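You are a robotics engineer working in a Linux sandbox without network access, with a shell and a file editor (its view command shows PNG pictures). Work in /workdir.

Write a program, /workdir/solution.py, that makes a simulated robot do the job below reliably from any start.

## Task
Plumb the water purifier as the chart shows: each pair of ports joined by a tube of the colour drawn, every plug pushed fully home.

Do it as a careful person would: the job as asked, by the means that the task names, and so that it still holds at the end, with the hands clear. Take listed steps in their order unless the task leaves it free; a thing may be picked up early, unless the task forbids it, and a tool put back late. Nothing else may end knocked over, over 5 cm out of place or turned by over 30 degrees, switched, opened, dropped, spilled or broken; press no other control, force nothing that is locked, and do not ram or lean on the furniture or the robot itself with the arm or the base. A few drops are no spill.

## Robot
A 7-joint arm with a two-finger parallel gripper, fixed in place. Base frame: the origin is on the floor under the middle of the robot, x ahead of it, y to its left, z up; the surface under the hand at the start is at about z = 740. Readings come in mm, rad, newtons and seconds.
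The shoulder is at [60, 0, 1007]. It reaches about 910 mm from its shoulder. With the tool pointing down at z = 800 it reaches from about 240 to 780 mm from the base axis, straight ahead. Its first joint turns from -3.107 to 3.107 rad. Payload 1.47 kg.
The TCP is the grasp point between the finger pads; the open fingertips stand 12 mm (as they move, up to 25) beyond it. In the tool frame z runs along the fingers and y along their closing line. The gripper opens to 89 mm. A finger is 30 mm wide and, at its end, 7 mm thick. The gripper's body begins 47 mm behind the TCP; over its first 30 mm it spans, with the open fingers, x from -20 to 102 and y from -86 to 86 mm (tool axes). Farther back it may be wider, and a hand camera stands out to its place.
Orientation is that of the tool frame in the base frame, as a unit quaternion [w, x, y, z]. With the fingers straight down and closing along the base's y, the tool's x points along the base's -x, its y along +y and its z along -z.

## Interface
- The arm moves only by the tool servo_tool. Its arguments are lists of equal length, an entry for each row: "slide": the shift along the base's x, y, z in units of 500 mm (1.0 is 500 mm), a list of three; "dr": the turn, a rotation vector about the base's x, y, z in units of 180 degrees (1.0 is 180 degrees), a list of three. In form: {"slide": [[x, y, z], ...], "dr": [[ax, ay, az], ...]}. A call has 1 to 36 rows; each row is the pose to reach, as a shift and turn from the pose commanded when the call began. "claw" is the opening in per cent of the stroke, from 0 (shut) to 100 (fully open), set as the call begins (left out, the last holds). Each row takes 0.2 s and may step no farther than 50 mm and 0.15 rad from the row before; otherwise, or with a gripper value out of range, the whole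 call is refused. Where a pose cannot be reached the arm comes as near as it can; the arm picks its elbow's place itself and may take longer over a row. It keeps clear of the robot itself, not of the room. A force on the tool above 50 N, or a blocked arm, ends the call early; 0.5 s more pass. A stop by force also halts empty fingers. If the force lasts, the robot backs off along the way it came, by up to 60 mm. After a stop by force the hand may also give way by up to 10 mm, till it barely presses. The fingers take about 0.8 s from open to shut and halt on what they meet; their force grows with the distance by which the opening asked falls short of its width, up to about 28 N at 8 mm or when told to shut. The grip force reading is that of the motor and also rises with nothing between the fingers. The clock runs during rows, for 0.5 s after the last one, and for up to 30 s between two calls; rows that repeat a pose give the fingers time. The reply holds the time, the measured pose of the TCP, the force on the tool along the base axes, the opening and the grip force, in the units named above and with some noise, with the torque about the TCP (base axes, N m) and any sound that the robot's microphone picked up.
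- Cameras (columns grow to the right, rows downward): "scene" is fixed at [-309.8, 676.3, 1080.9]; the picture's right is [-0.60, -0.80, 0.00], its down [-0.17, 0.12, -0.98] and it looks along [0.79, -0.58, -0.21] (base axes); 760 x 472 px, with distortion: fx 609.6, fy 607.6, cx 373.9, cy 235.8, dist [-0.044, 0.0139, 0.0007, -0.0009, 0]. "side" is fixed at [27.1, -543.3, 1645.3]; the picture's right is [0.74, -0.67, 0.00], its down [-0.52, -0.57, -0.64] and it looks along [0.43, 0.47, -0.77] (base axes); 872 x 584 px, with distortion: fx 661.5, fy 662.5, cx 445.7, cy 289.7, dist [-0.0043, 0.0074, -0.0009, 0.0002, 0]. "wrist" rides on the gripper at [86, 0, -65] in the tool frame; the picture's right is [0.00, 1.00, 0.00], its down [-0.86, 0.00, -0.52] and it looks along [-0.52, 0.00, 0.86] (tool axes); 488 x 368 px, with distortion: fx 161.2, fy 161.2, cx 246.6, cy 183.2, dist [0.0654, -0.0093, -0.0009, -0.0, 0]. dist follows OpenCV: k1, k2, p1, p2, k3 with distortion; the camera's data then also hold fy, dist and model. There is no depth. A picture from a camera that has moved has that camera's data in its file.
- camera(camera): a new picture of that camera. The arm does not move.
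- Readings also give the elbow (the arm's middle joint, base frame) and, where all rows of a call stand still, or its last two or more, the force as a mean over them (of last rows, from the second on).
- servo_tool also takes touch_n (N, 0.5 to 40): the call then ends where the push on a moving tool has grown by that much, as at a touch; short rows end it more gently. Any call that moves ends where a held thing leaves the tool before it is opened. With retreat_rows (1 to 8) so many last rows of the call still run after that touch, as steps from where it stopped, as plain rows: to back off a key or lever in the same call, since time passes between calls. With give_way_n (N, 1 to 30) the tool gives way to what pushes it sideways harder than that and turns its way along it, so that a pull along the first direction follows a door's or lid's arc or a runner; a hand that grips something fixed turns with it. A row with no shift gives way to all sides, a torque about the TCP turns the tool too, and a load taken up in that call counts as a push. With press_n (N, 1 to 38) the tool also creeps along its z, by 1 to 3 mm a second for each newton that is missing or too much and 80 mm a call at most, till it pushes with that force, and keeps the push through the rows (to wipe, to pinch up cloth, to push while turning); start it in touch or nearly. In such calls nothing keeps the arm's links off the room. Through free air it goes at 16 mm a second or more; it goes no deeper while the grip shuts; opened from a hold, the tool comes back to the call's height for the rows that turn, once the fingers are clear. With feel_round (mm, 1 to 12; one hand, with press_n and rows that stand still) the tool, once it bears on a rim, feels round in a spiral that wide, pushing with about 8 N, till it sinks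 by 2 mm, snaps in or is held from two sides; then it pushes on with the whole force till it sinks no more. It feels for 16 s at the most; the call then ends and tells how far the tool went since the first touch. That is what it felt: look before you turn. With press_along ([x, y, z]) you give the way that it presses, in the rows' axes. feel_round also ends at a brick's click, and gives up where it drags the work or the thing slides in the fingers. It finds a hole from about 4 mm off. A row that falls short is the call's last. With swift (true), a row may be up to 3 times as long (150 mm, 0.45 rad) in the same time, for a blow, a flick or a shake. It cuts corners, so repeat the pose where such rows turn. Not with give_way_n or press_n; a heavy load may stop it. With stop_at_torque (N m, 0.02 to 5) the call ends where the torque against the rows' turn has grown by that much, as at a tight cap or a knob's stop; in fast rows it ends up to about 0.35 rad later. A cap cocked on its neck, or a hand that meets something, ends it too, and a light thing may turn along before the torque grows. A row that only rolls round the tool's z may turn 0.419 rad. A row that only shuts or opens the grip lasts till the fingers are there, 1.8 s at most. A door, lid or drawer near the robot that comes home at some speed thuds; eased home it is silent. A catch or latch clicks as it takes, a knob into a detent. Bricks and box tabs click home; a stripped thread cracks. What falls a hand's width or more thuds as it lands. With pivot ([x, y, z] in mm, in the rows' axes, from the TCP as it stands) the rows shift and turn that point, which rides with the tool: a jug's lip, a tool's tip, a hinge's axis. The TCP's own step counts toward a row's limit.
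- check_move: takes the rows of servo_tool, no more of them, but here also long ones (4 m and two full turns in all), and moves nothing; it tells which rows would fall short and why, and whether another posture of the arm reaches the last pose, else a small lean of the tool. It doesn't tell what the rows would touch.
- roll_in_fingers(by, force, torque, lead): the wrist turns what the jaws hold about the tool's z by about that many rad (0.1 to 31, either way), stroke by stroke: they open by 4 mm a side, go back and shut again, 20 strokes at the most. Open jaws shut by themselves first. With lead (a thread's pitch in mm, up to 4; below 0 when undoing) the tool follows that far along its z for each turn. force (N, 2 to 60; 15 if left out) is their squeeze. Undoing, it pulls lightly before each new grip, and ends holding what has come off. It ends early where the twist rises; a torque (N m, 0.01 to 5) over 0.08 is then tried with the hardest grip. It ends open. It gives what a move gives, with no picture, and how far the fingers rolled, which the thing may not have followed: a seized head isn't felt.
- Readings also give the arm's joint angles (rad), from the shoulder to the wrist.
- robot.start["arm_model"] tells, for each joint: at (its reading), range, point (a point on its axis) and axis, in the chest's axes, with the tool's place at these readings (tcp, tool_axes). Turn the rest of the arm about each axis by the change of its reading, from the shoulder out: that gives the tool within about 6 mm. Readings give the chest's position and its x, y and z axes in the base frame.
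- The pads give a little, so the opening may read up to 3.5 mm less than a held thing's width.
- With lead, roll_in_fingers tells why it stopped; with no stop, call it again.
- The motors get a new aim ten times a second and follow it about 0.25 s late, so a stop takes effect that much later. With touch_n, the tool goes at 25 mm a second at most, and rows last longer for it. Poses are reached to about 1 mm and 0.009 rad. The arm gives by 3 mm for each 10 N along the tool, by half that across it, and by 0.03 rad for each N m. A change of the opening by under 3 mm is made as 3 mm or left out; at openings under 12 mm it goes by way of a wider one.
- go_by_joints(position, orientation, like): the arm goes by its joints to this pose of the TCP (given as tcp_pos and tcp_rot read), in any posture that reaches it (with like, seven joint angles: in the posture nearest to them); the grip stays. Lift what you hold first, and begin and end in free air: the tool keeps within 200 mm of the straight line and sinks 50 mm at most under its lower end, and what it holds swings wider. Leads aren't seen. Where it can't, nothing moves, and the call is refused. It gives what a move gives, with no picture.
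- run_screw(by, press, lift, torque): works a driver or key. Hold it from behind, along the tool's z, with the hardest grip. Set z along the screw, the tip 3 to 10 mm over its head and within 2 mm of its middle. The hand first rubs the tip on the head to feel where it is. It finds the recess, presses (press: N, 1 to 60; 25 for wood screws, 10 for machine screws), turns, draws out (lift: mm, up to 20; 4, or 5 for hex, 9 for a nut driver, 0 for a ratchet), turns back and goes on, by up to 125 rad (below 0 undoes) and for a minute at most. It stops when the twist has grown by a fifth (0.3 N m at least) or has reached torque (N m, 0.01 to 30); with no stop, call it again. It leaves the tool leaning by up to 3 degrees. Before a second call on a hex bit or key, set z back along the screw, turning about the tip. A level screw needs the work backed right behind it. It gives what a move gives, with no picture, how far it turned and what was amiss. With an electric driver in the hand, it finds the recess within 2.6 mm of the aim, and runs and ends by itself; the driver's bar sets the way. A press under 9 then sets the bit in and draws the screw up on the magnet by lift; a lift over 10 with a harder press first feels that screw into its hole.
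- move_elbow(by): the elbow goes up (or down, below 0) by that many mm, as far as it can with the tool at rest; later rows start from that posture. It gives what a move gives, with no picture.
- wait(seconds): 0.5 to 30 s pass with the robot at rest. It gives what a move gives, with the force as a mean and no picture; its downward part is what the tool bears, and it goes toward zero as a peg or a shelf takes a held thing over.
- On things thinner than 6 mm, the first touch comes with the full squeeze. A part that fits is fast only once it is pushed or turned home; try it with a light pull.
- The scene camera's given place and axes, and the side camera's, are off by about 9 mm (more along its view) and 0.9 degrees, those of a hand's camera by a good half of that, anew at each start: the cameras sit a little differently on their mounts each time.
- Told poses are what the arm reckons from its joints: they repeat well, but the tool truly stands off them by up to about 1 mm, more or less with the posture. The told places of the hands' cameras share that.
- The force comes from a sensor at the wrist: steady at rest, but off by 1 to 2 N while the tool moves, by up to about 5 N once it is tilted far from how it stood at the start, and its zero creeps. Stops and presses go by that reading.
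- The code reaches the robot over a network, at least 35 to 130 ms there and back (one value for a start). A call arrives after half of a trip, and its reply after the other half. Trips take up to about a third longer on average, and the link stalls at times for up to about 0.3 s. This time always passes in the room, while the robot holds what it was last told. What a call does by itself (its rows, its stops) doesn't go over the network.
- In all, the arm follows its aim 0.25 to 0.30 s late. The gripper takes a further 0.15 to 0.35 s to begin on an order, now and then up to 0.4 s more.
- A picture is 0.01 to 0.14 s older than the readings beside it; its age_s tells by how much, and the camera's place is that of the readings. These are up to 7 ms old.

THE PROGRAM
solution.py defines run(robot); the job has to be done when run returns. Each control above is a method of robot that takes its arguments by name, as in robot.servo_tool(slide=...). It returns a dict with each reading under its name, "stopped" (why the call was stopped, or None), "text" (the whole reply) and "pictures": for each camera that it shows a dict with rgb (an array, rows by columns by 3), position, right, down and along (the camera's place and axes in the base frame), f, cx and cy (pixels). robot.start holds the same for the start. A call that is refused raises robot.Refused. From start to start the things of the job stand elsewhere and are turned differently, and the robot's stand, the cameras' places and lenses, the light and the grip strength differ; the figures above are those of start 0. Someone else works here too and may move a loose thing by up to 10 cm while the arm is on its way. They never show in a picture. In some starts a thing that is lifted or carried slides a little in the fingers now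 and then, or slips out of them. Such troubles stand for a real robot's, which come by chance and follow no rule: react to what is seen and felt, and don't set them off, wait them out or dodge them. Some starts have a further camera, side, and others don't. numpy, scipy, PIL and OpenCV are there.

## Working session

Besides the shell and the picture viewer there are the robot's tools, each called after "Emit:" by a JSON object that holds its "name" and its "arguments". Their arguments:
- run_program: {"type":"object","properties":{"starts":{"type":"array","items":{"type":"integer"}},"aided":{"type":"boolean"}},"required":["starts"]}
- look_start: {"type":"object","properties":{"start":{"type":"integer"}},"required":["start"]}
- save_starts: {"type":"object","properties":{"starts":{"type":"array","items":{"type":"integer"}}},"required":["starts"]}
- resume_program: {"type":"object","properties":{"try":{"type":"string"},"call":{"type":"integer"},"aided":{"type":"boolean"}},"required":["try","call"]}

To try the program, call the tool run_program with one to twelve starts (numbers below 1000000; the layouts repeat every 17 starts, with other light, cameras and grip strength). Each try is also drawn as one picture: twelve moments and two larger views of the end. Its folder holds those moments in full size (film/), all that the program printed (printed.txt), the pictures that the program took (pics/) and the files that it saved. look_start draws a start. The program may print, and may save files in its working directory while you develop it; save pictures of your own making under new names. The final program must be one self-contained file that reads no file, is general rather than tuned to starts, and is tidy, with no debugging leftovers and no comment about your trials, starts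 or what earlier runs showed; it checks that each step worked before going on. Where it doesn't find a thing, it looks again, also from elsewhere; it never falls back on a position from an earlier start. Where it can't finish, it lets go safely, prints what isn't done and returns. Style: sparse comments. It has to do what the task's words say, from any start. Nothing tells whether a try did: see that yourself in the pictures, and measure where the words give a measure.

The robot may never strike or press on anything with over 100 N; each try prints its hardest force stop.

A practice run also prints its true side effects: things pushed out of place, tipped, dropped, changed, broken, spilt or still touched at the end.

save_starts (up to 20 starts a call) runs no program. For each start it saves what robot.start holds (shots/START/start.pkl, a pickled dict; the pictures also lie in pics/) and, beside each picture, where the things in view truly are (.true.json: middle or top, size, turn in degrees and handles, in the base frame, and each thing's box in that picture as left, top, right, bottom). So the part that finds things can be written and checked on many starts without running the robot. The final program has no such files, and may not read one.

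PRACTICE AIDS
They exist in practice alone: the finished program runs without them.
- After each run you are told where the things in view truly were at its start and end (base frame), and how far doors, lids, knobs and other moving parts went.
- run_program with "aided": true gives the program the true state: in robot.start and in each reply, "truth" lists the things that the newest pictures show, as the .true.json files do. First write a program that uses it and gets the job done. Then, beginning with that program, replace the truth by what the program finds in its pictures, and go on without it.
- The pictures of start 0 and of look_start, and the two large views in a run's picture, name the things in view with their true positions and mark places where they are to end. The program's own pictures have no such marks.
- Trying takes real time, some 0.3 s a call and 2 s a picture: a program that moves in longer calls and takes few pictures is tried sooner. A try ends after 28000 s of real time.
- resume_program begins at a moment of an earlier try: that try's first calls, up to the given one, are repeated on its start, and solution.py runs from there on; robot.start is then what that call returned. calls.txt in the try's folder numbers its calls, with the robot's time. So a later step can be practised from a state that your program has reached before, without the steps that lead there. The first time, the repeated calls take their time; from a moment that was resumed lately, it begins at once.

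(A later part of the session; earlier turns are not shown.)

Emit:
{"name": "run_program", "arguments": {"starts": [211,212,213,214,215,216,217,218,219,220,221,222]}}

```text
start 211: the program ran to its end; ended at 891 s after 621 calls; force stops 3, the hardest at 50 N; side effects: none; picture: runs/045_start211/film.png
truly, at the start (base frame, mm): red tube middle [484.0, 266.0, 745.0]; red tube plug middle [359.0, 259.0, 747.0], turned -87.0 degrees; red tube plug middle [608.0, 272.0, 747.0], turned -87.0 degrees; white tube middle [552.0, -275.0, 745.0]; white tube plug middle [428.0, -286.0, 747.0], turned -85.0 degrees; white tube plug middle [676.0, -264.0, 747.0], turned -85.0 degrees; white tube middle [435.0, 315.0, 745.0]; white tube plug middle [310.0, 314.0, 747.0], turned -90.0 degrees; white tube plug middle [559.0, 316.0, 747.0], turned -90.0 degrees; white tube middle [553.0, 382.0, 745.0]; white tube plug middle [429.0, 374.0, 747.0], turned -86.0 degrees; white tube plug middle [677.0, 389.0, 747.0], turned -86.0 degrees; blue tube middle [443.0, -313.0, 745.0]; blue tube plug middle [320.0, -325.0, 747.0], turned -84.0 degrees; blue tube plug middle [567.0, -301.0, 747.0], turned -85.0 degrees; blue tube middle [433.0, 417.0, 745.0]
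truly, at the end (base frame, mm): red tube middle [374.0, 159.0, 879.0]; red tube plug middle [368.0, 193.0, 812.0], turned -164.0 degrees; red tube plug middle [378.0, 124.0, 812.0], turned 179.0 degrees; white tube middle [400.0, -130.0, 877.0]; white tube plug middle [437.0, -123.0, 812.0], turned 174.0 degrees; white tube plug middle [366.0, -120.0, 812.0], turned -4.0 degrees; white tube middle [527.0, 152.0, 879.0]; white tube plug middle [538.0, 185.0, 812.0], turned 153.0 degrees; white tube plug middle [518.0, 117.0, 812.0], turned 179.0 degrees; white tube middle [442.0, 156.0, 879.0]; white tube plug middle [434.0, 190.0, 812.0], turned -158.0 degrees; white tube plug middle [448.0, 120.0, 812.0], turned -177.0 degrees; blue tube middle [540.0, -137.0, 877.0]; blue tube plug middle [577.0, -129.0, 812.0], turned 179.0 degrees; blue tube plug middle [506.0, -126.0, 812.0], turned -4.0 degrees; blue tube middle [596.0, 149.0, 879.0]

start 212: the program ran to its end; ended at 764 s after 510 calls; force stops 1, the hardest at 50 N; side effects: none; picture: runs/045_start212/film.png
truly, at the start (base frame, mm): red tube middle [518.0, 310.0, 745.0]; red tube plug middle [394.0, 320.0, 747.0], turned -95.0 degrees; red tube plug middle [642.0, 299.0, 747.0], turned -95.0 degrees; white tube middle [563.0, -227.0, 745.0]; white tube plug middle [439.0, -217.0, 747.0], turned -95.0 degrees; white tube plug middle [687.0, -237.0, 747.0], turned -95.0 degrees; white tube middle [584.0, 380.0, 745.0]; white tube plug middle [462.0, 355.0, 747.0], turned -78.0 degrees; white tube plug middle [706.0, 405.0, 747.0], turned -78.0 degrees; white tube middle [482.0, 399.0, 745.0]; white tube plug middle [360.0, 378.0, 747.0], turned -80.0 degrees; white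 tube plug middle [605.0, 420.0, 747.0], turned -80.0 degrees; blue tube middle [506.0, -273.0, 745.0]; blue tube plug middle [382.0, -262.0, 747.0], turned -95.0 degrees; blue tube plug middle [630.0, -284.0, 747.0], turned -95.0 degrees; blue tube middle [515.0, 511.0, 745.0]
truly, at the end (base frame, mm): red tube middle [379.0, 197.0, 879.0]; red tube plug middle [371.0, 231.0, 812.0], turned -158.0 degrees; red tube plug middle [386.0, 163.0, 812.0], turned -179.0 degrees; white tube middle [426.0, -89.0, 878.0]; white tube plug middle [462.0, -79.0, 812.0], turned -178.0 degrees; white tube plug middle [391.0, -81.0, 812.0], turned 4.0 degrees; white tube middle [446.0, 199.0, 879.0]; white tube plug middle [437.0, 232.0, 812.0], turned -143.0 degrees; white tube plug middle [456.0, 164.0, 812.0], turned -179.0 degrees; white tube middle [532.0, 201.0, 879.0]; white tube plug middle [541.0, 235.0, 812.0], turned 156.0 degrees; white tube plug middle [525.0, 166.0, 812.0], turned -178.0 degrees; blue tube middle [565.0, -84.0, 878.0]; blue tube plug middle [601.0, -76.0, 812.0], turned 170.0 degrees; blue tube plug middle [531.0, -78.0, 812.0], turned 5.0 degrees; blue tube middle [601.0, 202.0, 879.0]

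start 213: the program ran to its end; ended at 1061 s after 724 calls; force stops 2, the hardest at 50 N; side effects: none; picture: runs/045_start213/film.png
truly, at the start (base frame, mm): red tube middle [653.0, 230.0, 745.0]; red tube plug middle [536.0, 190.0, 747.0], turned -72.0 degrees; red tube plug middle [768.0, 278.0, 747.0], turned -67.0 degrees; white tube middle [585.0, -316.0, 745.0]; white tube plug middle [460.0, -316.0, 747.0], turned -90.0 degrees; white tube plug middle [709.0, -317.0, 747.0], turned -90.0 degrees; white tube middle [604.0, 295.0, 749.0]; white tube plug middle [482.0, 271.0, 747.0], turned 101.0 degrees; white tube plug middle [725.0, 326.0, 747.0], turned 102.0 degrees; white tube middle [658.0, 253.0, 748.0]; white tube plug middle [595.0, 361.0, 747.0], turned -153.0 degrees; white tube plug middle [717.0, 143.0, 749.0], turned -156.0 degrees; blue tube middle [613.0, -371.0, 745.0]; blue tube plug middle [488.0, -376.0, 747.0], turned -87.0 degrees; blue tube plug middle [737.0, -365.0, 747.0], turned -87.0 degrees; blue tube middle [600.0, 377.0, 745.0]
truly, at the end (base frame, mm): red tube middle [437.0, 113.0, 879.0]; red tube plug middle [430.0, 146.0, 812.0], turned 169.0 degrees; red tube plug middle [446.0, 78.0, 812.0], turned -128.0 degrees; white tube middle [490.0, -172.0, 878.0]; white tube plug middle [526.0, -163.0, 812.0], turned 166.0 degrees; white tube plug middle [456.0, -165.0, 812.0], turned 9.0 degrees; white tube middle [507.0, 113.0, 879.0]; white tube plug middle [496.0, 149.0, 812.0], turned 98.0 degrees; white tube plug middle [516.0, 81.0, 812.0], turned -64.0 degrees; white tube middle [593.0, 119.0, 879.0]; white tube plug middle [586.0, 84.0, 812.0], turned 25.0 degrees; white tube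 plug middle [601.0, 153.0, 812.0], turned -14.0 degrees; blue tube middle [631.0, -166.0, 878.0]; blue tube plug middle [666.0, -157.0, 812.0], turned 166.0 degrees; blue tube plug middle [596.0, -160.0, 812.0], turned 16.0 degrees; blue tube middle [661.0, 121.0, 879.0]

start 214: the program ran to its end; ended at 911 s after 627 calls; force stops 1, the hardest at 50 N; side effects: none; picture: runs/045_start214/film.png
truly, at the start (base frame, mm): red tube middle [432.0, 414.0, 745.0]; red tube plug middle [308.0, 414.0, 747.0], turned -90.0 degrees; red tube plug middle [557.0, 413.0, 747.0], turned -90.0 degrees; white tube middle [546.0, -115.0, 745.0]; white tube plug middle [423.0, -95.0, 747.0], turned -99.0 degrees; white tube plug middle [669.0, -135.0, 747.0], turned -99.0 degrees; white tube middle [520.0, 470.0, 745.0]; white tube plug middle [396.0, 482.0, 747.0], turned -96.0 degrees; white tube plug middle [644.0, 457.0, 747.0], turned -96.0 degrees; white tube middle [495.0, 514.0, 745.0]; white tube plug middle [372.0, 528.0, 747.0], turned -96.0 degrees; white tube plug middle [619.0, 500.0, 747.0], turned -96.0 degrees; blue tube middle [448.0, -136.0, 745.0]; blue tube plug middle [331.0, -94.0, 747.0], turned -110.0 degrees; blue tube plug middle [565.0, -178.0, 747.0], turned -110.0 degrees; blue tube middle [494.0, 613.0, 745.0]
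truly, at the end (base frame, mm): red tube middle [407.0, 318.0, 879.0]; red tube plug middle [399.0, 352.0, 812.0], turned -155.0 degrees; red tube plug middle [411.0, 283.0, 812.0], turned -176.0 degrees; white tube middle [443.0, 31.0, 878.0]; white tube plug middle [479.0, 39.0, 812.0], turned -174.0 degrees; white tube plug middle [408.0, 39.0, 812.0], turned -4.0 degrees; white tube middle [473.0, 317.0, 879.0]; white tube plug middle [465.0, 351.0, 812.0], turned -162.0 degrees; white tube plug middle [481.0, 282.0, 812.0], turned -173.0 degrees; white tube middle [561.0, 316.0, 879.0]; white tube plug middle [569.0, 350.0, 812.0], turned -169.0 degrees; white tube plug middle [551.0, 281.0, 812.0], turned 179.0 degrees; blue tube middle [583.0, 29.0, 877.0]; blue tube plug middle [619.0, 37.0, 812.0], turned -175.0 degrees; blue tube plug middle [548.0, 38.0, 812.0], turned -3.0 degrees; blue tube middle [630.0, 316.0, 879.0]

start 215: the program ran to its end; ended at 994 s after 712 calls; force stops 4, the hardest at 50 N; side effects: none; picture: runs/045_start215/film.png
truly, at the start (base frame, mm): red tube middle [502.0, 358.0, 745.0]; red tube plug middle [377.0, 352.0, 747.0], turned -87.0 degrees; red tube plug middle [626.0, 364.0, 747.0], turned -87.0 degrees; white tube middle [517.0, -191.0, 745.0]; white tube plug middle [394.0, -173.0, 747.0], turned -98.0 degrees; white tube plug middle [640.0, -210.0, 747.0], turned -99.0 degrees; white tube middle [553.0, 417.0, 745.0]; white tube plug middle [431.0, 392.0, 747.0], turned -78.0 degrees; white tube plug middle [675.0, 443.0, 747.0], turned -78.0 degrees; white tube middle [525.0, 474.0, 745.0]; white tube plug middle [401.0, 471.0, 747.0], turned -89.0 degrees; white tube plug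 middle [650.0, 476.0, 747.0], turned -89.0 degrees; blue tube middle [444.0, -201.0, 745.0]; blue tube plug middle [322.0, -175.0, 747.0], turned -102.0 degrees; blue tube plug middle [566.0, -228.0, 747.0], turned -102.0 degrees; blue tube middle [440.0, 525.0, 745.0]
truly, at the end (base frame, mm): red tube middle [350.0, 238.0, 879.0]; red tube plug middle [343.0, 272.0, 812.0], turned -156.0 degrees; red tube plug middle [355.0, 203.0, 812.0], turned -179.0 degrees; white tube middle [384.0, -49.0, 878.0]; white tube plug middle [421.0, -42.0, 812.0], turned 174.0 degrees; white tube plug middle [350.0, -40.0, 812.0], turned -3.0 degrees; white tube middle [504.0, 236.0, 879.0]; white tube plug middle [513.0, 269.0, 812.0], turned 160.0 degrees; white tube plug middle [495.0, 201.0, 812.0], turned -178.0 degrees; white tube middle [416.0, 237.0, 879.0]; white tube plug middle [409.0, 271.0, 812.0], turned 170.0 degrees; white tube plug middle [425.0, 202.0, 812.0], turned -179.0 degrees; blue tube middle [524.0, -52.0, 878.0]; blue tube plug middle [561.0, -44.0, 812.0], turned 173.0 degrees; blue tube plug middle [490.0, -43.0, 812.0], turned 1.0 degrees; blue tube middle [572.0, 234.0, 879.0]
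retrying: a move ended early: stopped in row 4: the held thing left the tool; the commanded pose is now the measured one

start 216: the program ran to its end; ended at 1009 s after 580 calls; force stops 3, the hardest at 50 N; side effects: none; picture: runs/045_start216/film.png
truly, at the start (base frame, mm): red tube middle [535.0, 345.0, 745.0]; red tube plug middle [411.0, 346.0, 747.0], turned -90.0 degrees; red tube plug middle [660.0, 345.0, 747.0], turned -90.0 degrees; white tube middle [555.0, -323.0, 748.0]; white tube plug middle [565.0, -199.0, 747.0], turned -97.0 degrees; white tube plug middle [537.0, -446.0, 747.0], turned 163.0 degrees; white tube middle [578.0, 415.0, 745.0]; white tube plug middle [454.0, 401.0, 747.0], turned -83.0 degrees; white tube plug middle [702.0, 429.0, 747.0], turned -84.0 degrees; white tube middle [508.0, 426.0, 745.0]; white tube plug middle [384.0, 411.0, 747.0], turned -83.0 degrees; white tube plug middle [631.0, 441.0, 747.0], turned -83.0 degrees; blue tube middle [636.0, -313.0, 751.0]; blue tube plug middle [619.0, -436.0, 747.0], turned -9.0 degrees; blue tube plug middle [653.0, -190.0, 747.0], turned -7.0 degrees; blue tube middle [531.0, 554.0, 745.0]
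truly, at the end (base frame, mm): red tube middle [462.0, 238.0, 879.0]; red tube plug middle [453.0, 271.0, 812.0], turned -162.0 degrees; red tube plug middle [471.0, 203.0, 812.0], turned -172.0 degrees; white tube middle [522.0, -45.0, 878.0]; white tube plug middle [558.0, -35.0, 812.0], turned -116.0 degrees; white tube plug middle [487.0, -40.0, 812.0], turned -64.0 degrees; white tube middle [530.0, 242.0, 879.0]; white tube plug middle [519.0, 275.0, 812.0], turned -154.0 degrees; white tube plug middle [541.0, 208.0, 812.0], turned -171.0 degrees; white tube middle [618.0, 248.0, 879.0]; white tube plug middle [623.0, 282.0, 812.0], turned -166.0 degrees; white tube plug middle [611.0, 213.0, 812.0], turned -177.0 degrees; blue tube middle [662.0, -31.0, 878.0]; blue tube plug middle [697.0, -26.0, 812.0], turned 17.0 degrees; blue tube plug middle [627.0, -31.0, 812.0], turned 157.0 degrees; blue tube middle [687.0, 253.0, 879.0]

start 217: the program ran to its end; ended at 819 s after 541 calls; force stops 2, the hardest at 50 N; side effects: none; picture: runs/045_start217/film.png
truly, at the start (base frame, mm): red tube middle [459.0, 279.0, 745.0]; red tube plug middle [334.0, 281.0, 747.0], turned -91.0 degrees; red tube plug middle [583.0, 277.0, 747.0], turned -91.0 degrees; white tube middle [437.0, -279.0, 745.0]; white tube plug middle [313.0, -287.0, 747.0], turned -87.0 degrees; white tube plug middle [561.0, -272.0, 747.0], turned -87.0 degrees; white tube middle [351.0, 301.0, 745.0]; white tube plug middle [231.0, 271.0, 747.0], turned -76.0 degrees; white tube plug middle [472.0, 332.0, 747.0], turned -76.0 degrees; white tube middle [475.0, 389.0, 745.0]; white tube plug middle [351.0, 390.0, 747.0], turned -91.0 degrees; white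 tube plug middle [600.0, 393.0, 747.0], turned -87.0 degrees; blue tube middle [480.0, -335.0, 745.0]; blue tube plug middle [356.0, -350.0, 747.0], turned -81.0 degrees; blue tube plug middle [604.0, -330.0, 747.0], turned -90.0 degrees; blue tube middle [508.0, 422.0, 745.0]
truly, at the end (base frame, mm): red tube middle [252.0, 141.0, 879.0]; red tube plug middle [245.0, 174.0, 812.0], turned -163.0 degrees; red tube plug middle [261.0, 107.0, 812.0], turned -159.0 degrees; white tube middle [305.0, -144.0, 876.0]; white tube plug middle [343.0, -133.0, 812.0], turned -172.0 degrees; white tube plug middle [273.0, -137.0, 812.0], turned -11.0 degrees; white tube middle [322.0, 145.0, 879.0]; white tube plug middle [311.0, 178.0, 812.0], turned -151.0 degrees; white tube plug middle [331.0, 110.0, 812.0], turned -175.0 degrees; white tube middle [406.0, 149.0, 879.0]; white tube plug middle [415.0, 183.0, 812.0], turned 131.0 degrees; white tube plug middle [401.0, 113.0, 812.0], turned -150.0 degrees; blue tube middle [447.0, -137.0, 878.0]; blue tube plug middle [483.0, -127.0, 812.0], turned 178.0 degrees; blue tube plug middle [412.0, -130.0, 812.0], turned 5.0 degrees; blue tube middle [475.0, 152.0, 879.0]
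retrying: the arm cannot follow the way to the port

start 218: the program ran to its end; ended at 812 s after 542 calls; force stops 2, the hardest at 50 N; side effects: none; picture: runs/045_start218/film.png
truly, at the start (base frame, mm): red tube middle [649.0, 310.0, 745.0]; red tube plug middle [525.0, 304.0, 747.0], turned -85.0 degrees; red tube plug middle [774.0, 307.0, 747.0], turned -94.0 degrees; white tube middle [504.0, -234.0, 745.0]; white tube plug middle [379.0, -234.0, 747.0], turned -90.0 degrees; white tube plug middle [628.0, -234.0, 747.0], turned -90.0 degrees; white tube middle [544.0, 337.0, 745.0]; white tube plug middle [420.0, 328.0, 747.0], turned -84.0 degrees; white tube plug middle [669.0, 338.0, 747.0], turned -91.0 degrees; white tube middle [653.0, 407.0, 747.0]; white tube plug middle [529.0, 398.0, 747.0], turned -85.0 degrees; white tube plug middle [777.0, 416.0, 747.0], turned -86.0 degrees; blue tube middle [609.0, -261.0, 745.0]; blue tube plug middle [486.0, -280.0, 747.0], turned -81.0 degrees; blue tube plug middle [732.0, -241.0, 747.0], turned -81.0 degrees; blue tube middle [580.0, 405.0, 745.0]
truly, at the end (base frame, mm): red tube middle [397.0, 200.0, 879.0]; red tube plug middle [388.0, 233.0, 812.0], turned -147.0 degrees; red tube plug middle [405.0, 165.0, 812.0], turned -175.0 degrees; white tube middle [454.0, -84.0, 878.0]; white tube plug middle [490.0, -74.0, 812.0], turned -171.0 degrees; white tube plug middle [420.0, -78.0, 812.0], turned 1.0 degrees; white tube middle [551.0, 209.0, 879.0]; white tube plug middle [557.0, 243.0, 812.0], turned 171.0 degrees; white tube plug middle [545.0, 174.0, 812.0], turned -177.0 degrees; white tube middle [465.0, 204.0, 879.0]; white tube plug middle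 [453.0, 237.0, 812.0], turned -148.0 degrees; white tube plug middle [475.0, 169.0, 812.0], turned -175.0 degrees; blue tube middle [595.0, -76.0, 877.0]; blue tube plug middle [630.0, -65.0, 812.0], turned -168.0 degrees; blue tube plug middle [559.0, -70.0, 812.0], turned 3.0 degrees; blue tube middle [619.0, 213.0, 879.0]

start 219: the program ran to its end; ended at 835 s after 548 calls; force stops 1, the hardest at 50 N; side effects: none; picture: runs/045_start219/film.png
truly, at the start (base frame, mm): red tube middle [525.0, 320.0, 745.0]; red tube plug middle [401.0, 330.0, 747.0], turned -95.0 degrees; red tube plug middle [649.0, 309.0, 747.0], turned -95.0 degrees; white tube middle [469.0, -226.0, 745.0]; white tube plug middle [345.0, -222.0, 747.0], turned -92.0 degrees; white tube plug middle [594.0, -230.0, 747.0], turned -92.0 degrees; white tube middle [455.0, 347.0, 745.0]; white tube plug middle [331.0, 353.0, 747.0], turned -93.0 degrees; white tube plug middle [580.0, 341.0, 747.0], turned -93.0 degrees; white tube middle [598.0, 371.0, 745.0]; white tube plug middle [475.0, 386.0, 747.0], turned -97.0 degrees; white tube plug middle [722.0, 356.0, 747.0], turned -97.0 degrees; blue tube middle [641.0, -287.0, 745.0]; blue tube plug middle [518.0, -265.0, 747.0], turned -100.0 degrees; blue tube plug middle [763.0, -308.0, 747.0], turned -100.0 degrees; blue tube middle [529.0, 472.0, 745.0]
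truly, at the end (base frame, mm): red tube middle [367.0, 194.0, 879.0]; red tube plug middle [361.0, 228.0, 812.0], turned -162.0 degrees; red tube plug middle [372.0, 159.0, 812.0], turned 179.0 degrees; white tube middle [395.0, -95.0, 877.0]; white tube plug middle [432.0, -88.0, 812.0], turned -177.0 degrees; white tube plug middle [361.0, -85.0, 812.0], turned -5.0 degrees; white tube middle [521.0, 187.0, 880.0]; white tube plug middle [531.0, 221.0, 813.0], turned 158.0 degrees; white tube plug middle [511.0, 153.0, 812.0], turned -176.0 degrees; white tube middle [434.0, 191.0, 879.0]; white tube plug middle [427.0, 225.0, 812.0], turned -180.0 degrees; white tube plug middle [442.0, 156.0, 812.0], turned -180.0 degrees; blue tube middle [535.0, -100.0, 878.0]; blue tube plug middle [572.0, -93.0, 812.0], turned 172.0 degrees; blue tube plug middle [501.0, -91.0, 812.0], turned -3.0 degrees; blue tube middle [589.0, 184.0, 879.0]

start 220: the program ran to its end; ended at 1130 s after 760 calls; force stops 1, the hardest at 50 N; side effects: none; picture: runs/045_start220/film.png
truly, at the start (base frame, mm): red tube middle [551.0, 280.0, 745.0]; red tube plug middle [427.0, 277.0, 747.0], turned -88.0 degrees; red tube plug middle [676.0, 283.0, 747.0], turned -89.0 degrees; white tube middle [572.0, -264.0, 745.0]; white tube plug middle [447.0, -265.0, 747.0], turned -90.0 degrees; white tube plug middle [696.0, -264.0, 747.0], turned -90.0 degrees; white tube middle [610.0, 318.0, 745.0]; white tube plug middle [485.0, 314.0, 747.0], turned -88.0 degrees; white tube plug middle [734.0, 323.0, 747.0], turned -88.0 degrees; white tube middle [542.0, 331.0, 745.0]; white tube plug middle [418.0, 331.0, 747.0], turned -90.0 degrees; white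 tube plug middle [667.0, 330.0, 747.0], turned -90.0 degrees; blue tube middle [598.0, -301.0, 745.0]; blue tube plug middle [474.0, -305.0, 747.0], turned -88.0 degrees; blue tube plug middle [723.0, -297.0, 747.0], turned -88.0 degrees; blue tube middle [558.0, 439.0, 745.0]
truly, at the end (base frame, mm): red tube middle [454.0, 152.0, 879.0]; red tube plug middle [445.0, 186.0, 812.0], turned -151.0 degrees; red tube plug middle [463.0, 119.0, 812.0], turned -176.0 degrees; white tube middle [515.0, -130.0, 878.0]; white tube plug middle [551.0, -119.0, 812.0], turned -177.0 degrees; white tube plug middle [480.0, -125.0, 812.0], turned 4.0 degrees; white tube middle [523.0, 159.0, 879.0]; white tube plug middle [511.0, 191.0, 812.0], turned -146.0 degrees; white tube plug middle [533.0, 124.0, 812.0], turned -171.0 degrees; white tube middle [609.0, 164.0, 879.0]; white tube plug middle [615.0, 198.0, 812.0], turned 177.0 degrees; white tube plug middle [603.0, 128.0, 812.0], turned -170.0 degrees; blue tube middle [655.0, -120.0, 877.0]; blue tube plug middle [690.0, -110.0, 812.0], turned 177.0 degrees; blue tube plug middle [620.0, -115.0, 812.0], turned 9.0 degrees; blue tube middle [678.0, 169.0, 879.0]
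retrying: the plug did not go in

start 221: the program ran to its end; ended at 987 s after 666 calls; force stops 4, the hardest at 50 N; side effects: none; picture: runs/045_start221/film.png
truly, at the start (base frame, mm): red tube middle [455.0, 270.0, 745.0]; red tube plug middle [331.0, 270.0, 747.0], turned -90.0 degrees; red tube plug middle [579.0, 270.0, 747.0], turned -90.0 degrees; white tube middle [443.0, -273.0, 749.0]; white tube plug middle [320.0, -291.0, 747.0], turned 99.0 degrees; white tube plug middle [564.0, -245.0, 747.0], turned 85.0 degrees; white tube middle [524.0, 342.0, 745.0]; white tube plug middle [401.0, 321.0, 747.0], turned -81.0 degrees; white tube plug middle [647.0, 364.0, 747.0], turned -80.0 degrees; white tube middle [409.0, 348.0, 747.0]; white tube plug middle [288.0, 317.0, 747.0], turned -76.0 degrees; white tube plug middle [529.0, 381.0, 747.0], turned -74.0 degrees; blue tube middle [449.0, -329.0, 745.0]; blue tube plug middle [324.0, -334.0, 747.0], turned -88.0 degrees; blue tube plug middle [573.0, -325.0, 747.0], turned -88.0 degrees; blue tube middle [478.0, 371.0, 746.0]
truly, at the end (base frame, mm): red tube middle [333.0, 171.0, 879.0]; red tube plug middle [327.0, 205.0, 812.0], turned -157.0 degrees; red tube plug middle [339.0, 136.0, 812.0], turned -179.0 degrees; white tube middle [368.0, -116.0, 878.0]; white tube plug middle [334.0, -108.0, 812.0], turned 138.0 degrees; white tube plug middle [405.0, -109.0, 812.0], turned 33.0 degrees; white tube middle [488.0, 169.0, 879.0]; white tube plug middle [497.0, 202.0, 812.0], turned -175.0 degrees; white tube plug middle [479.0, 134.0, 812.0], turned 179.0 degrees; white tube middle [400.0, 170.0, 879.0]; white tube plug middle [393.0, 204.0, 812.0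], turned 179.0 degrees; white tube plug middle [409.0, 135.0, 812.0], turned -175.0 degrees; blue tube middle [509.0, -119.0, 877.0]; blue tube plug middle [545.0, -111.0, 812.0], turned -177.0 degrees; blue tube plug middle [474.0, -110.0, 812.0], turned -3.0 degrees; blue tube middle [554.0, 168.0, 879.0]

start 222: the program ran to its end; ended at 1042 s after 661 calls; force stops 3, the hardest at 50 N; side effects: none; picture: runs/045_start222/film.png
truly, at the start (base frame, mm): red tube middle [472.0, 391.0, 748.0]; red tube plug middle [358.0, 342.0, 752.0], turned -65.0 degrees; red tube plug middle [579.0, 454.0, 747.0], turned -58.0 degrees; white tube middle [415.0, -153.0, 745.0]; white tube plug middle [290.0, -151.0, 747.0], turned -91.0 degrees; white tube plug middle [539.0, -155.0, 747.0], turned -91.0 degrees; white tube middle [413.0, 379.0, 745.0]; white tube plug middle [290.0, 394.0, 747.0], turned -95.0 degrees; white tube plug middle [535.0, 355.0, 747.0], turned -103.0 degrees; white tube middle [375.0, 477.0, 745.0]; white tube plug middle [251.0, 479.0, 747.0], turned -91.0 degrees; white tube plug middle [500.0, 475.0, 747.0], turned -91.0 degrees; blue tube middle [539.0, -270.0, 752.0]; blue tube plug middle [429.0, -327.0, 747.0], turned 177.0 degrees; blue tube plug middle [647.0, -208.0, 747.0], turned 49.0 degrees; blue tube middle [497.0, 537.0, 745.0]
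truly, at the end (base frame, mm): red tube middle [274.0, 273.0, 879.0]; red tube plug middle [273.0, 308.0, 812.0], turned 111.0 degrees; red tube plug middle [280.0, 239.0, 812.0], turned -99.0 degrees; white tube middle [295.0, -15.0, 877.0]; white tube plug middle [332.0, -10.0, 812.0], turned 175.0 degrees; white tube plug middle [261.0, -4.0, 812.0], turned -4.0 degrees; white tube middle [429.0, 263.0, 879.0]; white tube plug middle [442.0, 295.0, 812.0], turned 115.0 degrees; white tube plug middle [420.0, 228.0, 812.0], turned -149.0 degrees; white tube middle [345.0, 269.0, 879.0]; white tube plug middle [338.0, 303.0, 812.0], turned -153.0 degrees; white tube plug middle [350.0, 233.0, 812.0], turned 177.0 degrees; blue tube middle [434.0, -26.0, 877.0]; blue tube plug middle [471.0, -20.0, 812.0], turned -150.0 degrees; blue tube plug middle [401.0, -15.0, 812.0], turned -53.0 degrees; blue tube middle [498.0, 256.0, 879.0]
retrying: a move ended early: stopped in row 15: the held thing left the tool; the commanded pose is now the measured one
retrying: a move ended early: stopped in row 5: the held thing left the tool; the commanded pose is now the measured one
```

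```bash
cd /workdir; cat tmp/ends.py; python tmp/ends.py 045 211 212 213 214 215 216 217 218 219 220 221 222; ls runs/045_start219 runs/045_start219/film; tail -3 runs/045_start219/calls.txt | cut -c1-300; cat runs/045_start219/printed.txt | head
```

```text
import sys
exec(open('/workdir/dev/plain.py').read())
batch=sys.argv[1]; starts=sys.argv[2:]
for which,name in ((-1,'right'),(-2,'left')):
    ims=[]
    for s in starts:
        r=f'{batch}_start{s}'; n=numbers(r)[which]
        im=cv2.imread(f'/workdir/runs/{r}/pics/{n:03d}_wrist.png')[:,:,::-1]
        im=cv2.resize(np.ascontiguousarray(im[10:230,114:374]),None,fx=1.9,fy=1.9,interpolation=cv2.INTER_CUBIC)
        cv2.putText(im,s,(5,22),0,.8,(255,0,255),2); ims.append(im)
    save(f'/workdir/tmp/end_{name}.png',tile(ims,4))
runs/045_start219:
calls.txt
film
film.png
pics
printed.txt
solution.py

runs/045_start219/film:
00_0s.png
01_47s.png
02_70s.png
03_109s.png
04_154s.png
05_217s.png
06_270s.png
07_370s.png
08_512s.png
09_667s.png
10_739s.png
11_835s.png
546 833.8 s servo_tool
547 835.2 s servo_tool
548 835.2 s camera
```

View /workdir/tmp/end_right.png

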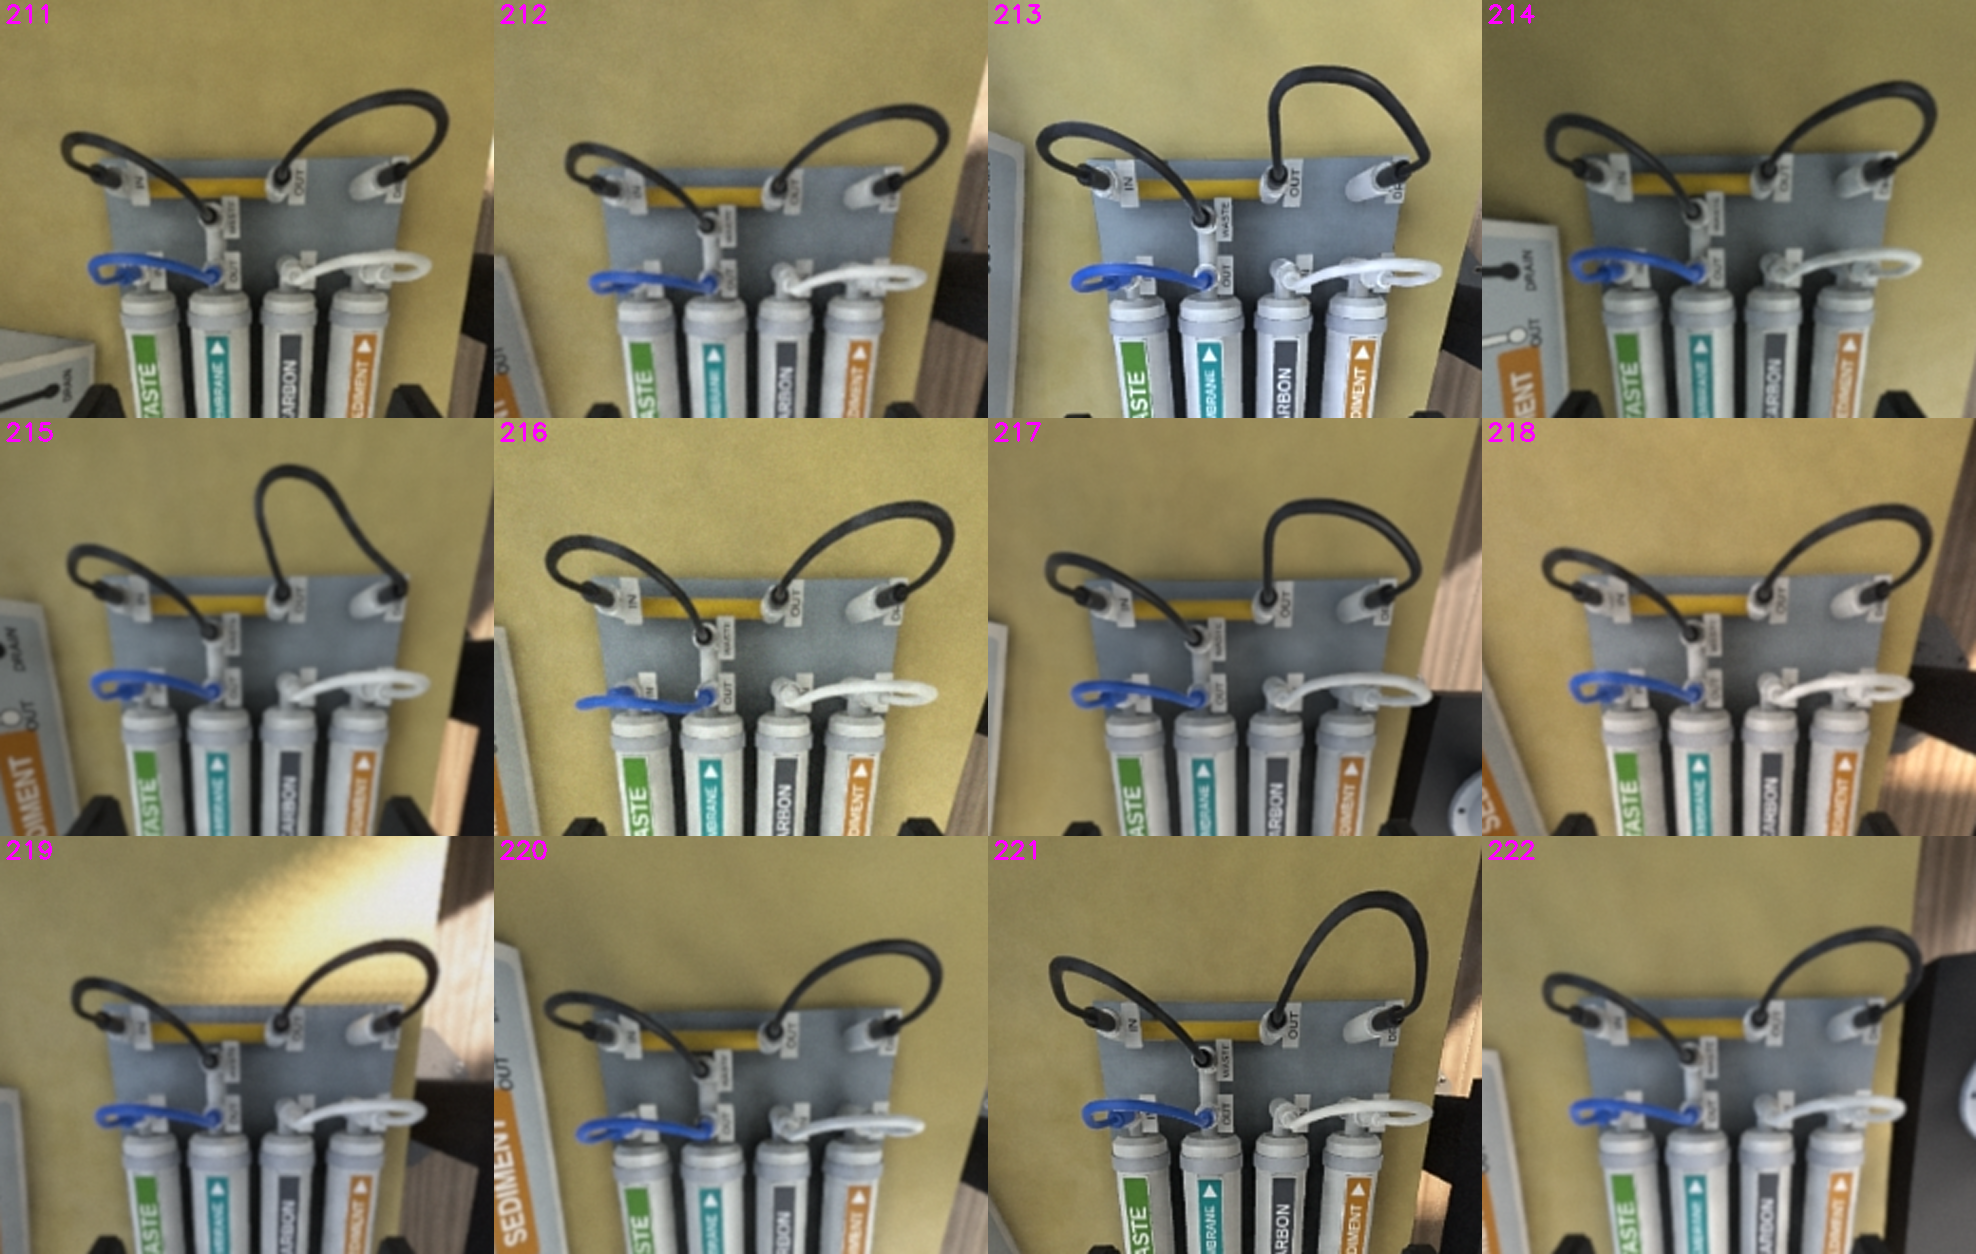

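View /workdir/tmp/end_left.png

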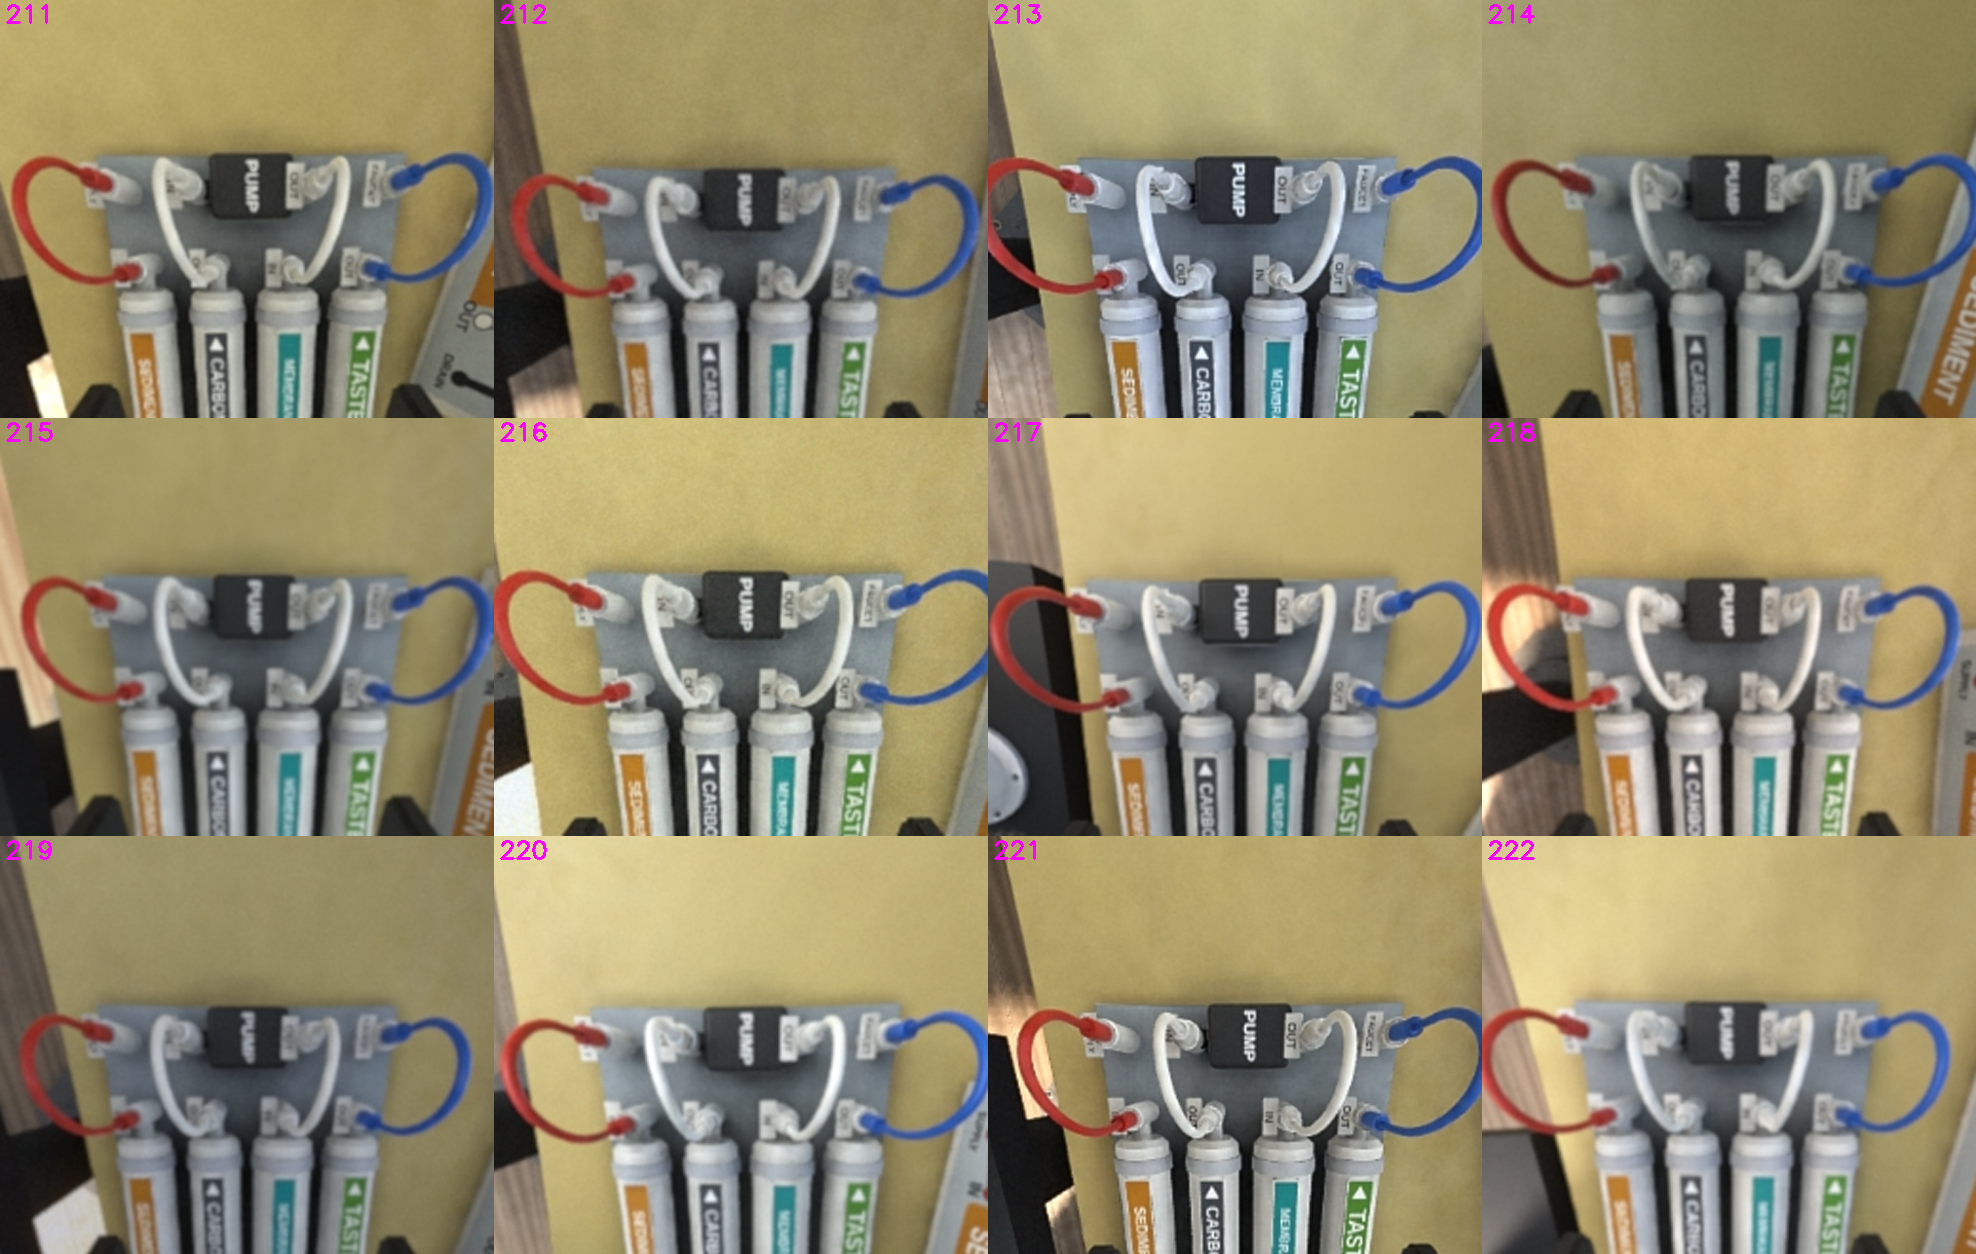

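View /workdir/runs/045_start219/film.png

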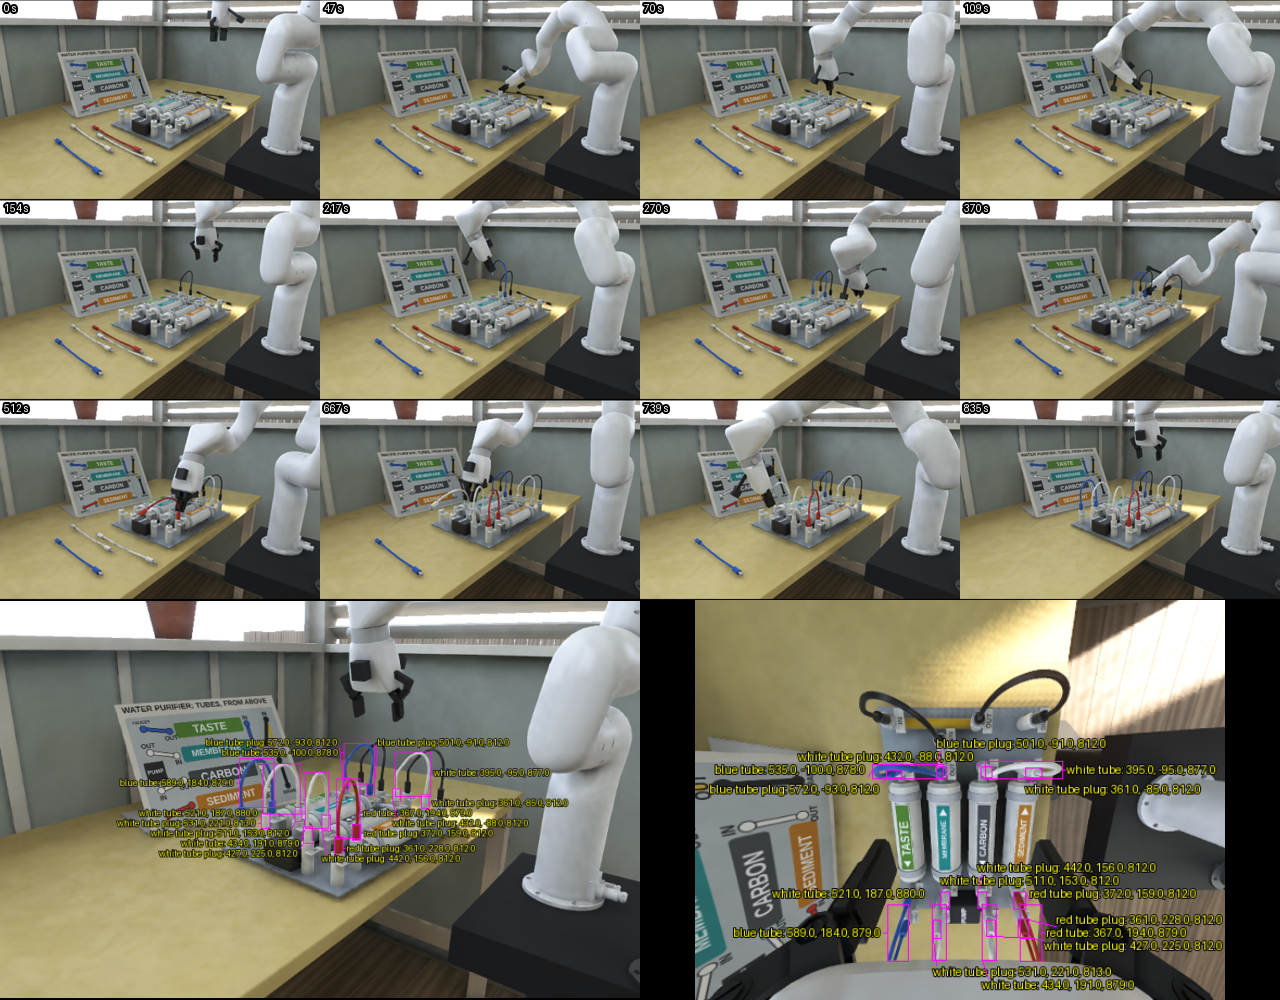

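```bash
cd /workdir; sed -n '/def press_in/,/def seat/p' solution.py; sed -n '/^class Arm/,/^class View/p' solution.py | head -120; awk '$1>=470 && $1<=500' runs/045_start219/calls.txt | paste -sd'|' | cut -c1-1200
```

```text
    def press_in(self, aim, unsure):
        """Presses the held plug in, if `unsure` only where it dips; tells whether it then holds against a light tug."""
        arm, snaps = self.arm, self.arm.snaps
        depth, free = self.tap(aim)
        if not unsure or 3 < depth < NO_TOUCH:
            arm.rest(8, press_n=20, press_along=DOWN, give_way_n=2)
            sunk = aim[2] - arm.tcp[2] - depth
            arm.rest(4, press_n=1.5, press_along=DOWN, give_way_n=2)
            for _ in range(3 * (sunk > 1.2)):
                if arm.snaps == snaps:
                    arm.follow([shifted(arm.pose, np.clip((arm.force - free)[2] + 3.5, 2, 9) / 2.2 * UP)] * 3)
                if arm.snaps > snaps or (arm.force - free)[2] < -1.5:
                    return True
        self.lift(aim)
        return False

    def seat(self, name, grip):
class Arm:
    def __init__(self, robot):
        self.robot = robot
        self.reply = robot.start
        self.pose = np.zeros(5)
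        self.pose[3] = bearing(np.array(self.reply["tcp_pos"])) - self.reply["joint angles"][6]
        self.mount, self.snaps = np.zeros(6), 0
        self.sync()

    @property
    def tcp(self):
        return np.array(self.reply["tcp_pos"], float)

    @property
    def axes(self):
        return Rotation.from_quat(np.roll(self.reply["tcp_rot"], -1)).as_matrix()

    @property
    def force(self):
        return np.array(self.reply["force"], float)

    @property
    def width(self):
        return self.reply["gripper_width"]

    def sync(self):
        """Takes the measured pose as the commanded one."""
        self.commanded = self.axes
        heading = bearing(self.commanded[:, 1]) + np.pi / 2
        heading = self.pose[3] + wrap(heading - self.pose[3])
        z = self.commanded[:, 2]
        self.pose = np.r_[self.tcp, heading, np.arctan2(z @ level(heading), -z[2])]

    def rows(self, poses):
        roll = Rotation.from_matrix(axes_of(*self.pose[3:]).T @ self.commanded).as_rotvec()
        turns = []
        for i, pose in enumerate(poses):
            left = max(0.0, 1 - 0.02 * (i + 1) / (np.linalg.norm(roll) + 1e-9))
            turns.append(axes_of(*pose[3:]) @ Rotation.from_rotvec(roll * left).as_matrix())
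        halves = [np.zeros(3)]
        for R in turns:
            short = Rotation.from_matrix(R @ self.commanded.T).as_rotvec() / np.pi
            halves.append(min(short, short - 2 * unit(short + 1e-12), key=lambda v: np.linalg.norm(v - halves[-1])))
        return turns, dict(slide=[((pose[:3] - self.pose[:3]) / 500).tolist() for pose in poses],
                           dr=[v.tolist() for v in halves[1:]])

    def follow(self, poses, **options):
        """Runs through the poses; returns why it stopped, or None."""
        poses = list(poses)
        while poses:
            poses = between(self.pose, poses[0]) + poses[1:]
            turned = [np.linalg.norm(pose[3:] - self.pose[3:]) > 2.9 for pose in poses[:36]]
            count = turned.index(True) if any(turned) else len(turned)
            part, poses = poses[:count], poses[count:]
            turns, rows = self.rows(part)
            try:
                self.reply = self.robot.servo_tool(**rows, **options)
            except self.robot.Refused as refusal:
                raise Setback(f"a move was refused: {refusal}")
            self.snaps += "snap" in self.reply["text"]
            self.pose, self.commanded = np.array(part[-1], float), turns[-1]
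            off = np.linalg.norm(self.tcp - self.pose[:3])
            twist = Rotation.from_matrix(self.axes @ self.commanded.T).magnitude()
            if self.reply["stopped"] or "press_n" in options or off > 2 or twist > 0.02:
                self.sync()
            if self.reply["stopped"]:
                return self.reply["stopped"]
        return None

    def route(self, *poses, **spacing):
        steps = []
        for a, b in zip((self.pose,) + poses, poses):
            steps += between(a, b, **spacing)
        return steps

    def move(self, *poses, **options):
        return self.follow(self.route(*poses), **options)

    def hurry(self, *poses, **options):
        steps = self.route(*poses, step=80, turn=0.25)
        return self.follow(steps + steps[-1:], swift=True, **options)

    def rest(self, rows, **options):
        return self.follow([self.pose] * rows, **options)

    def repose(self, joints):
        """Takes another posture at the same pose."""
        turn = np.roll(Rotation.from_matrix(axes_of(*self.pose[3:])).as_quat(), 1)
        try:
            self.reply = self.robot.go_by_joints(position=self.pose[:3].tolist(), orientation=turn.tolist(),
                                                 like=joints.tolist())
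        except self.robot.Refused:
            self.reply = self.robot.move_elbow(by=150)
        self.sync()

    def look(self):
        picture = self.robot.camera(camera="wrist")["pictures"]["wrist"]
        return View(picture, self.mount, self.tcp, self.axes, self.width)


class View:
470 719.5 s servo_tool|471 720.5 s servo_tool|472 721.4 s servo_tool|473 723.5 s servo_tool|474 725.7 s servo_tool|475 727.1 s servo_tool|476 728.3 s servo_tool|477 729.5 s servo_tool|478 731.4 s servo_tool|479 733.0 s servo_tool|480 734.2 s servo_tool|481 736.2 s servo_tool|482 737.7 s servo_tool|483 739.5 s servo_tool|484 740.5 s servo_tool|485 741.5 s servo_tool|486 742.5 s servo_tool|487 743.6 s servo_tool|488 744.6 s servo_tool|489 746.2 s servo_tool|490 748.0 s servo_tool|491 749.0 s servo_tool|492 751.2 s servo_tool|493 751.3 s camera|494 755.2 s servo_tool|495 755.3 s camera|496 755.4 s check_move|497 758.1 s servo_tool|498 759.6 s servo_tool|499 761.0 s servo_tool|500 767.0 s servo_tool
```

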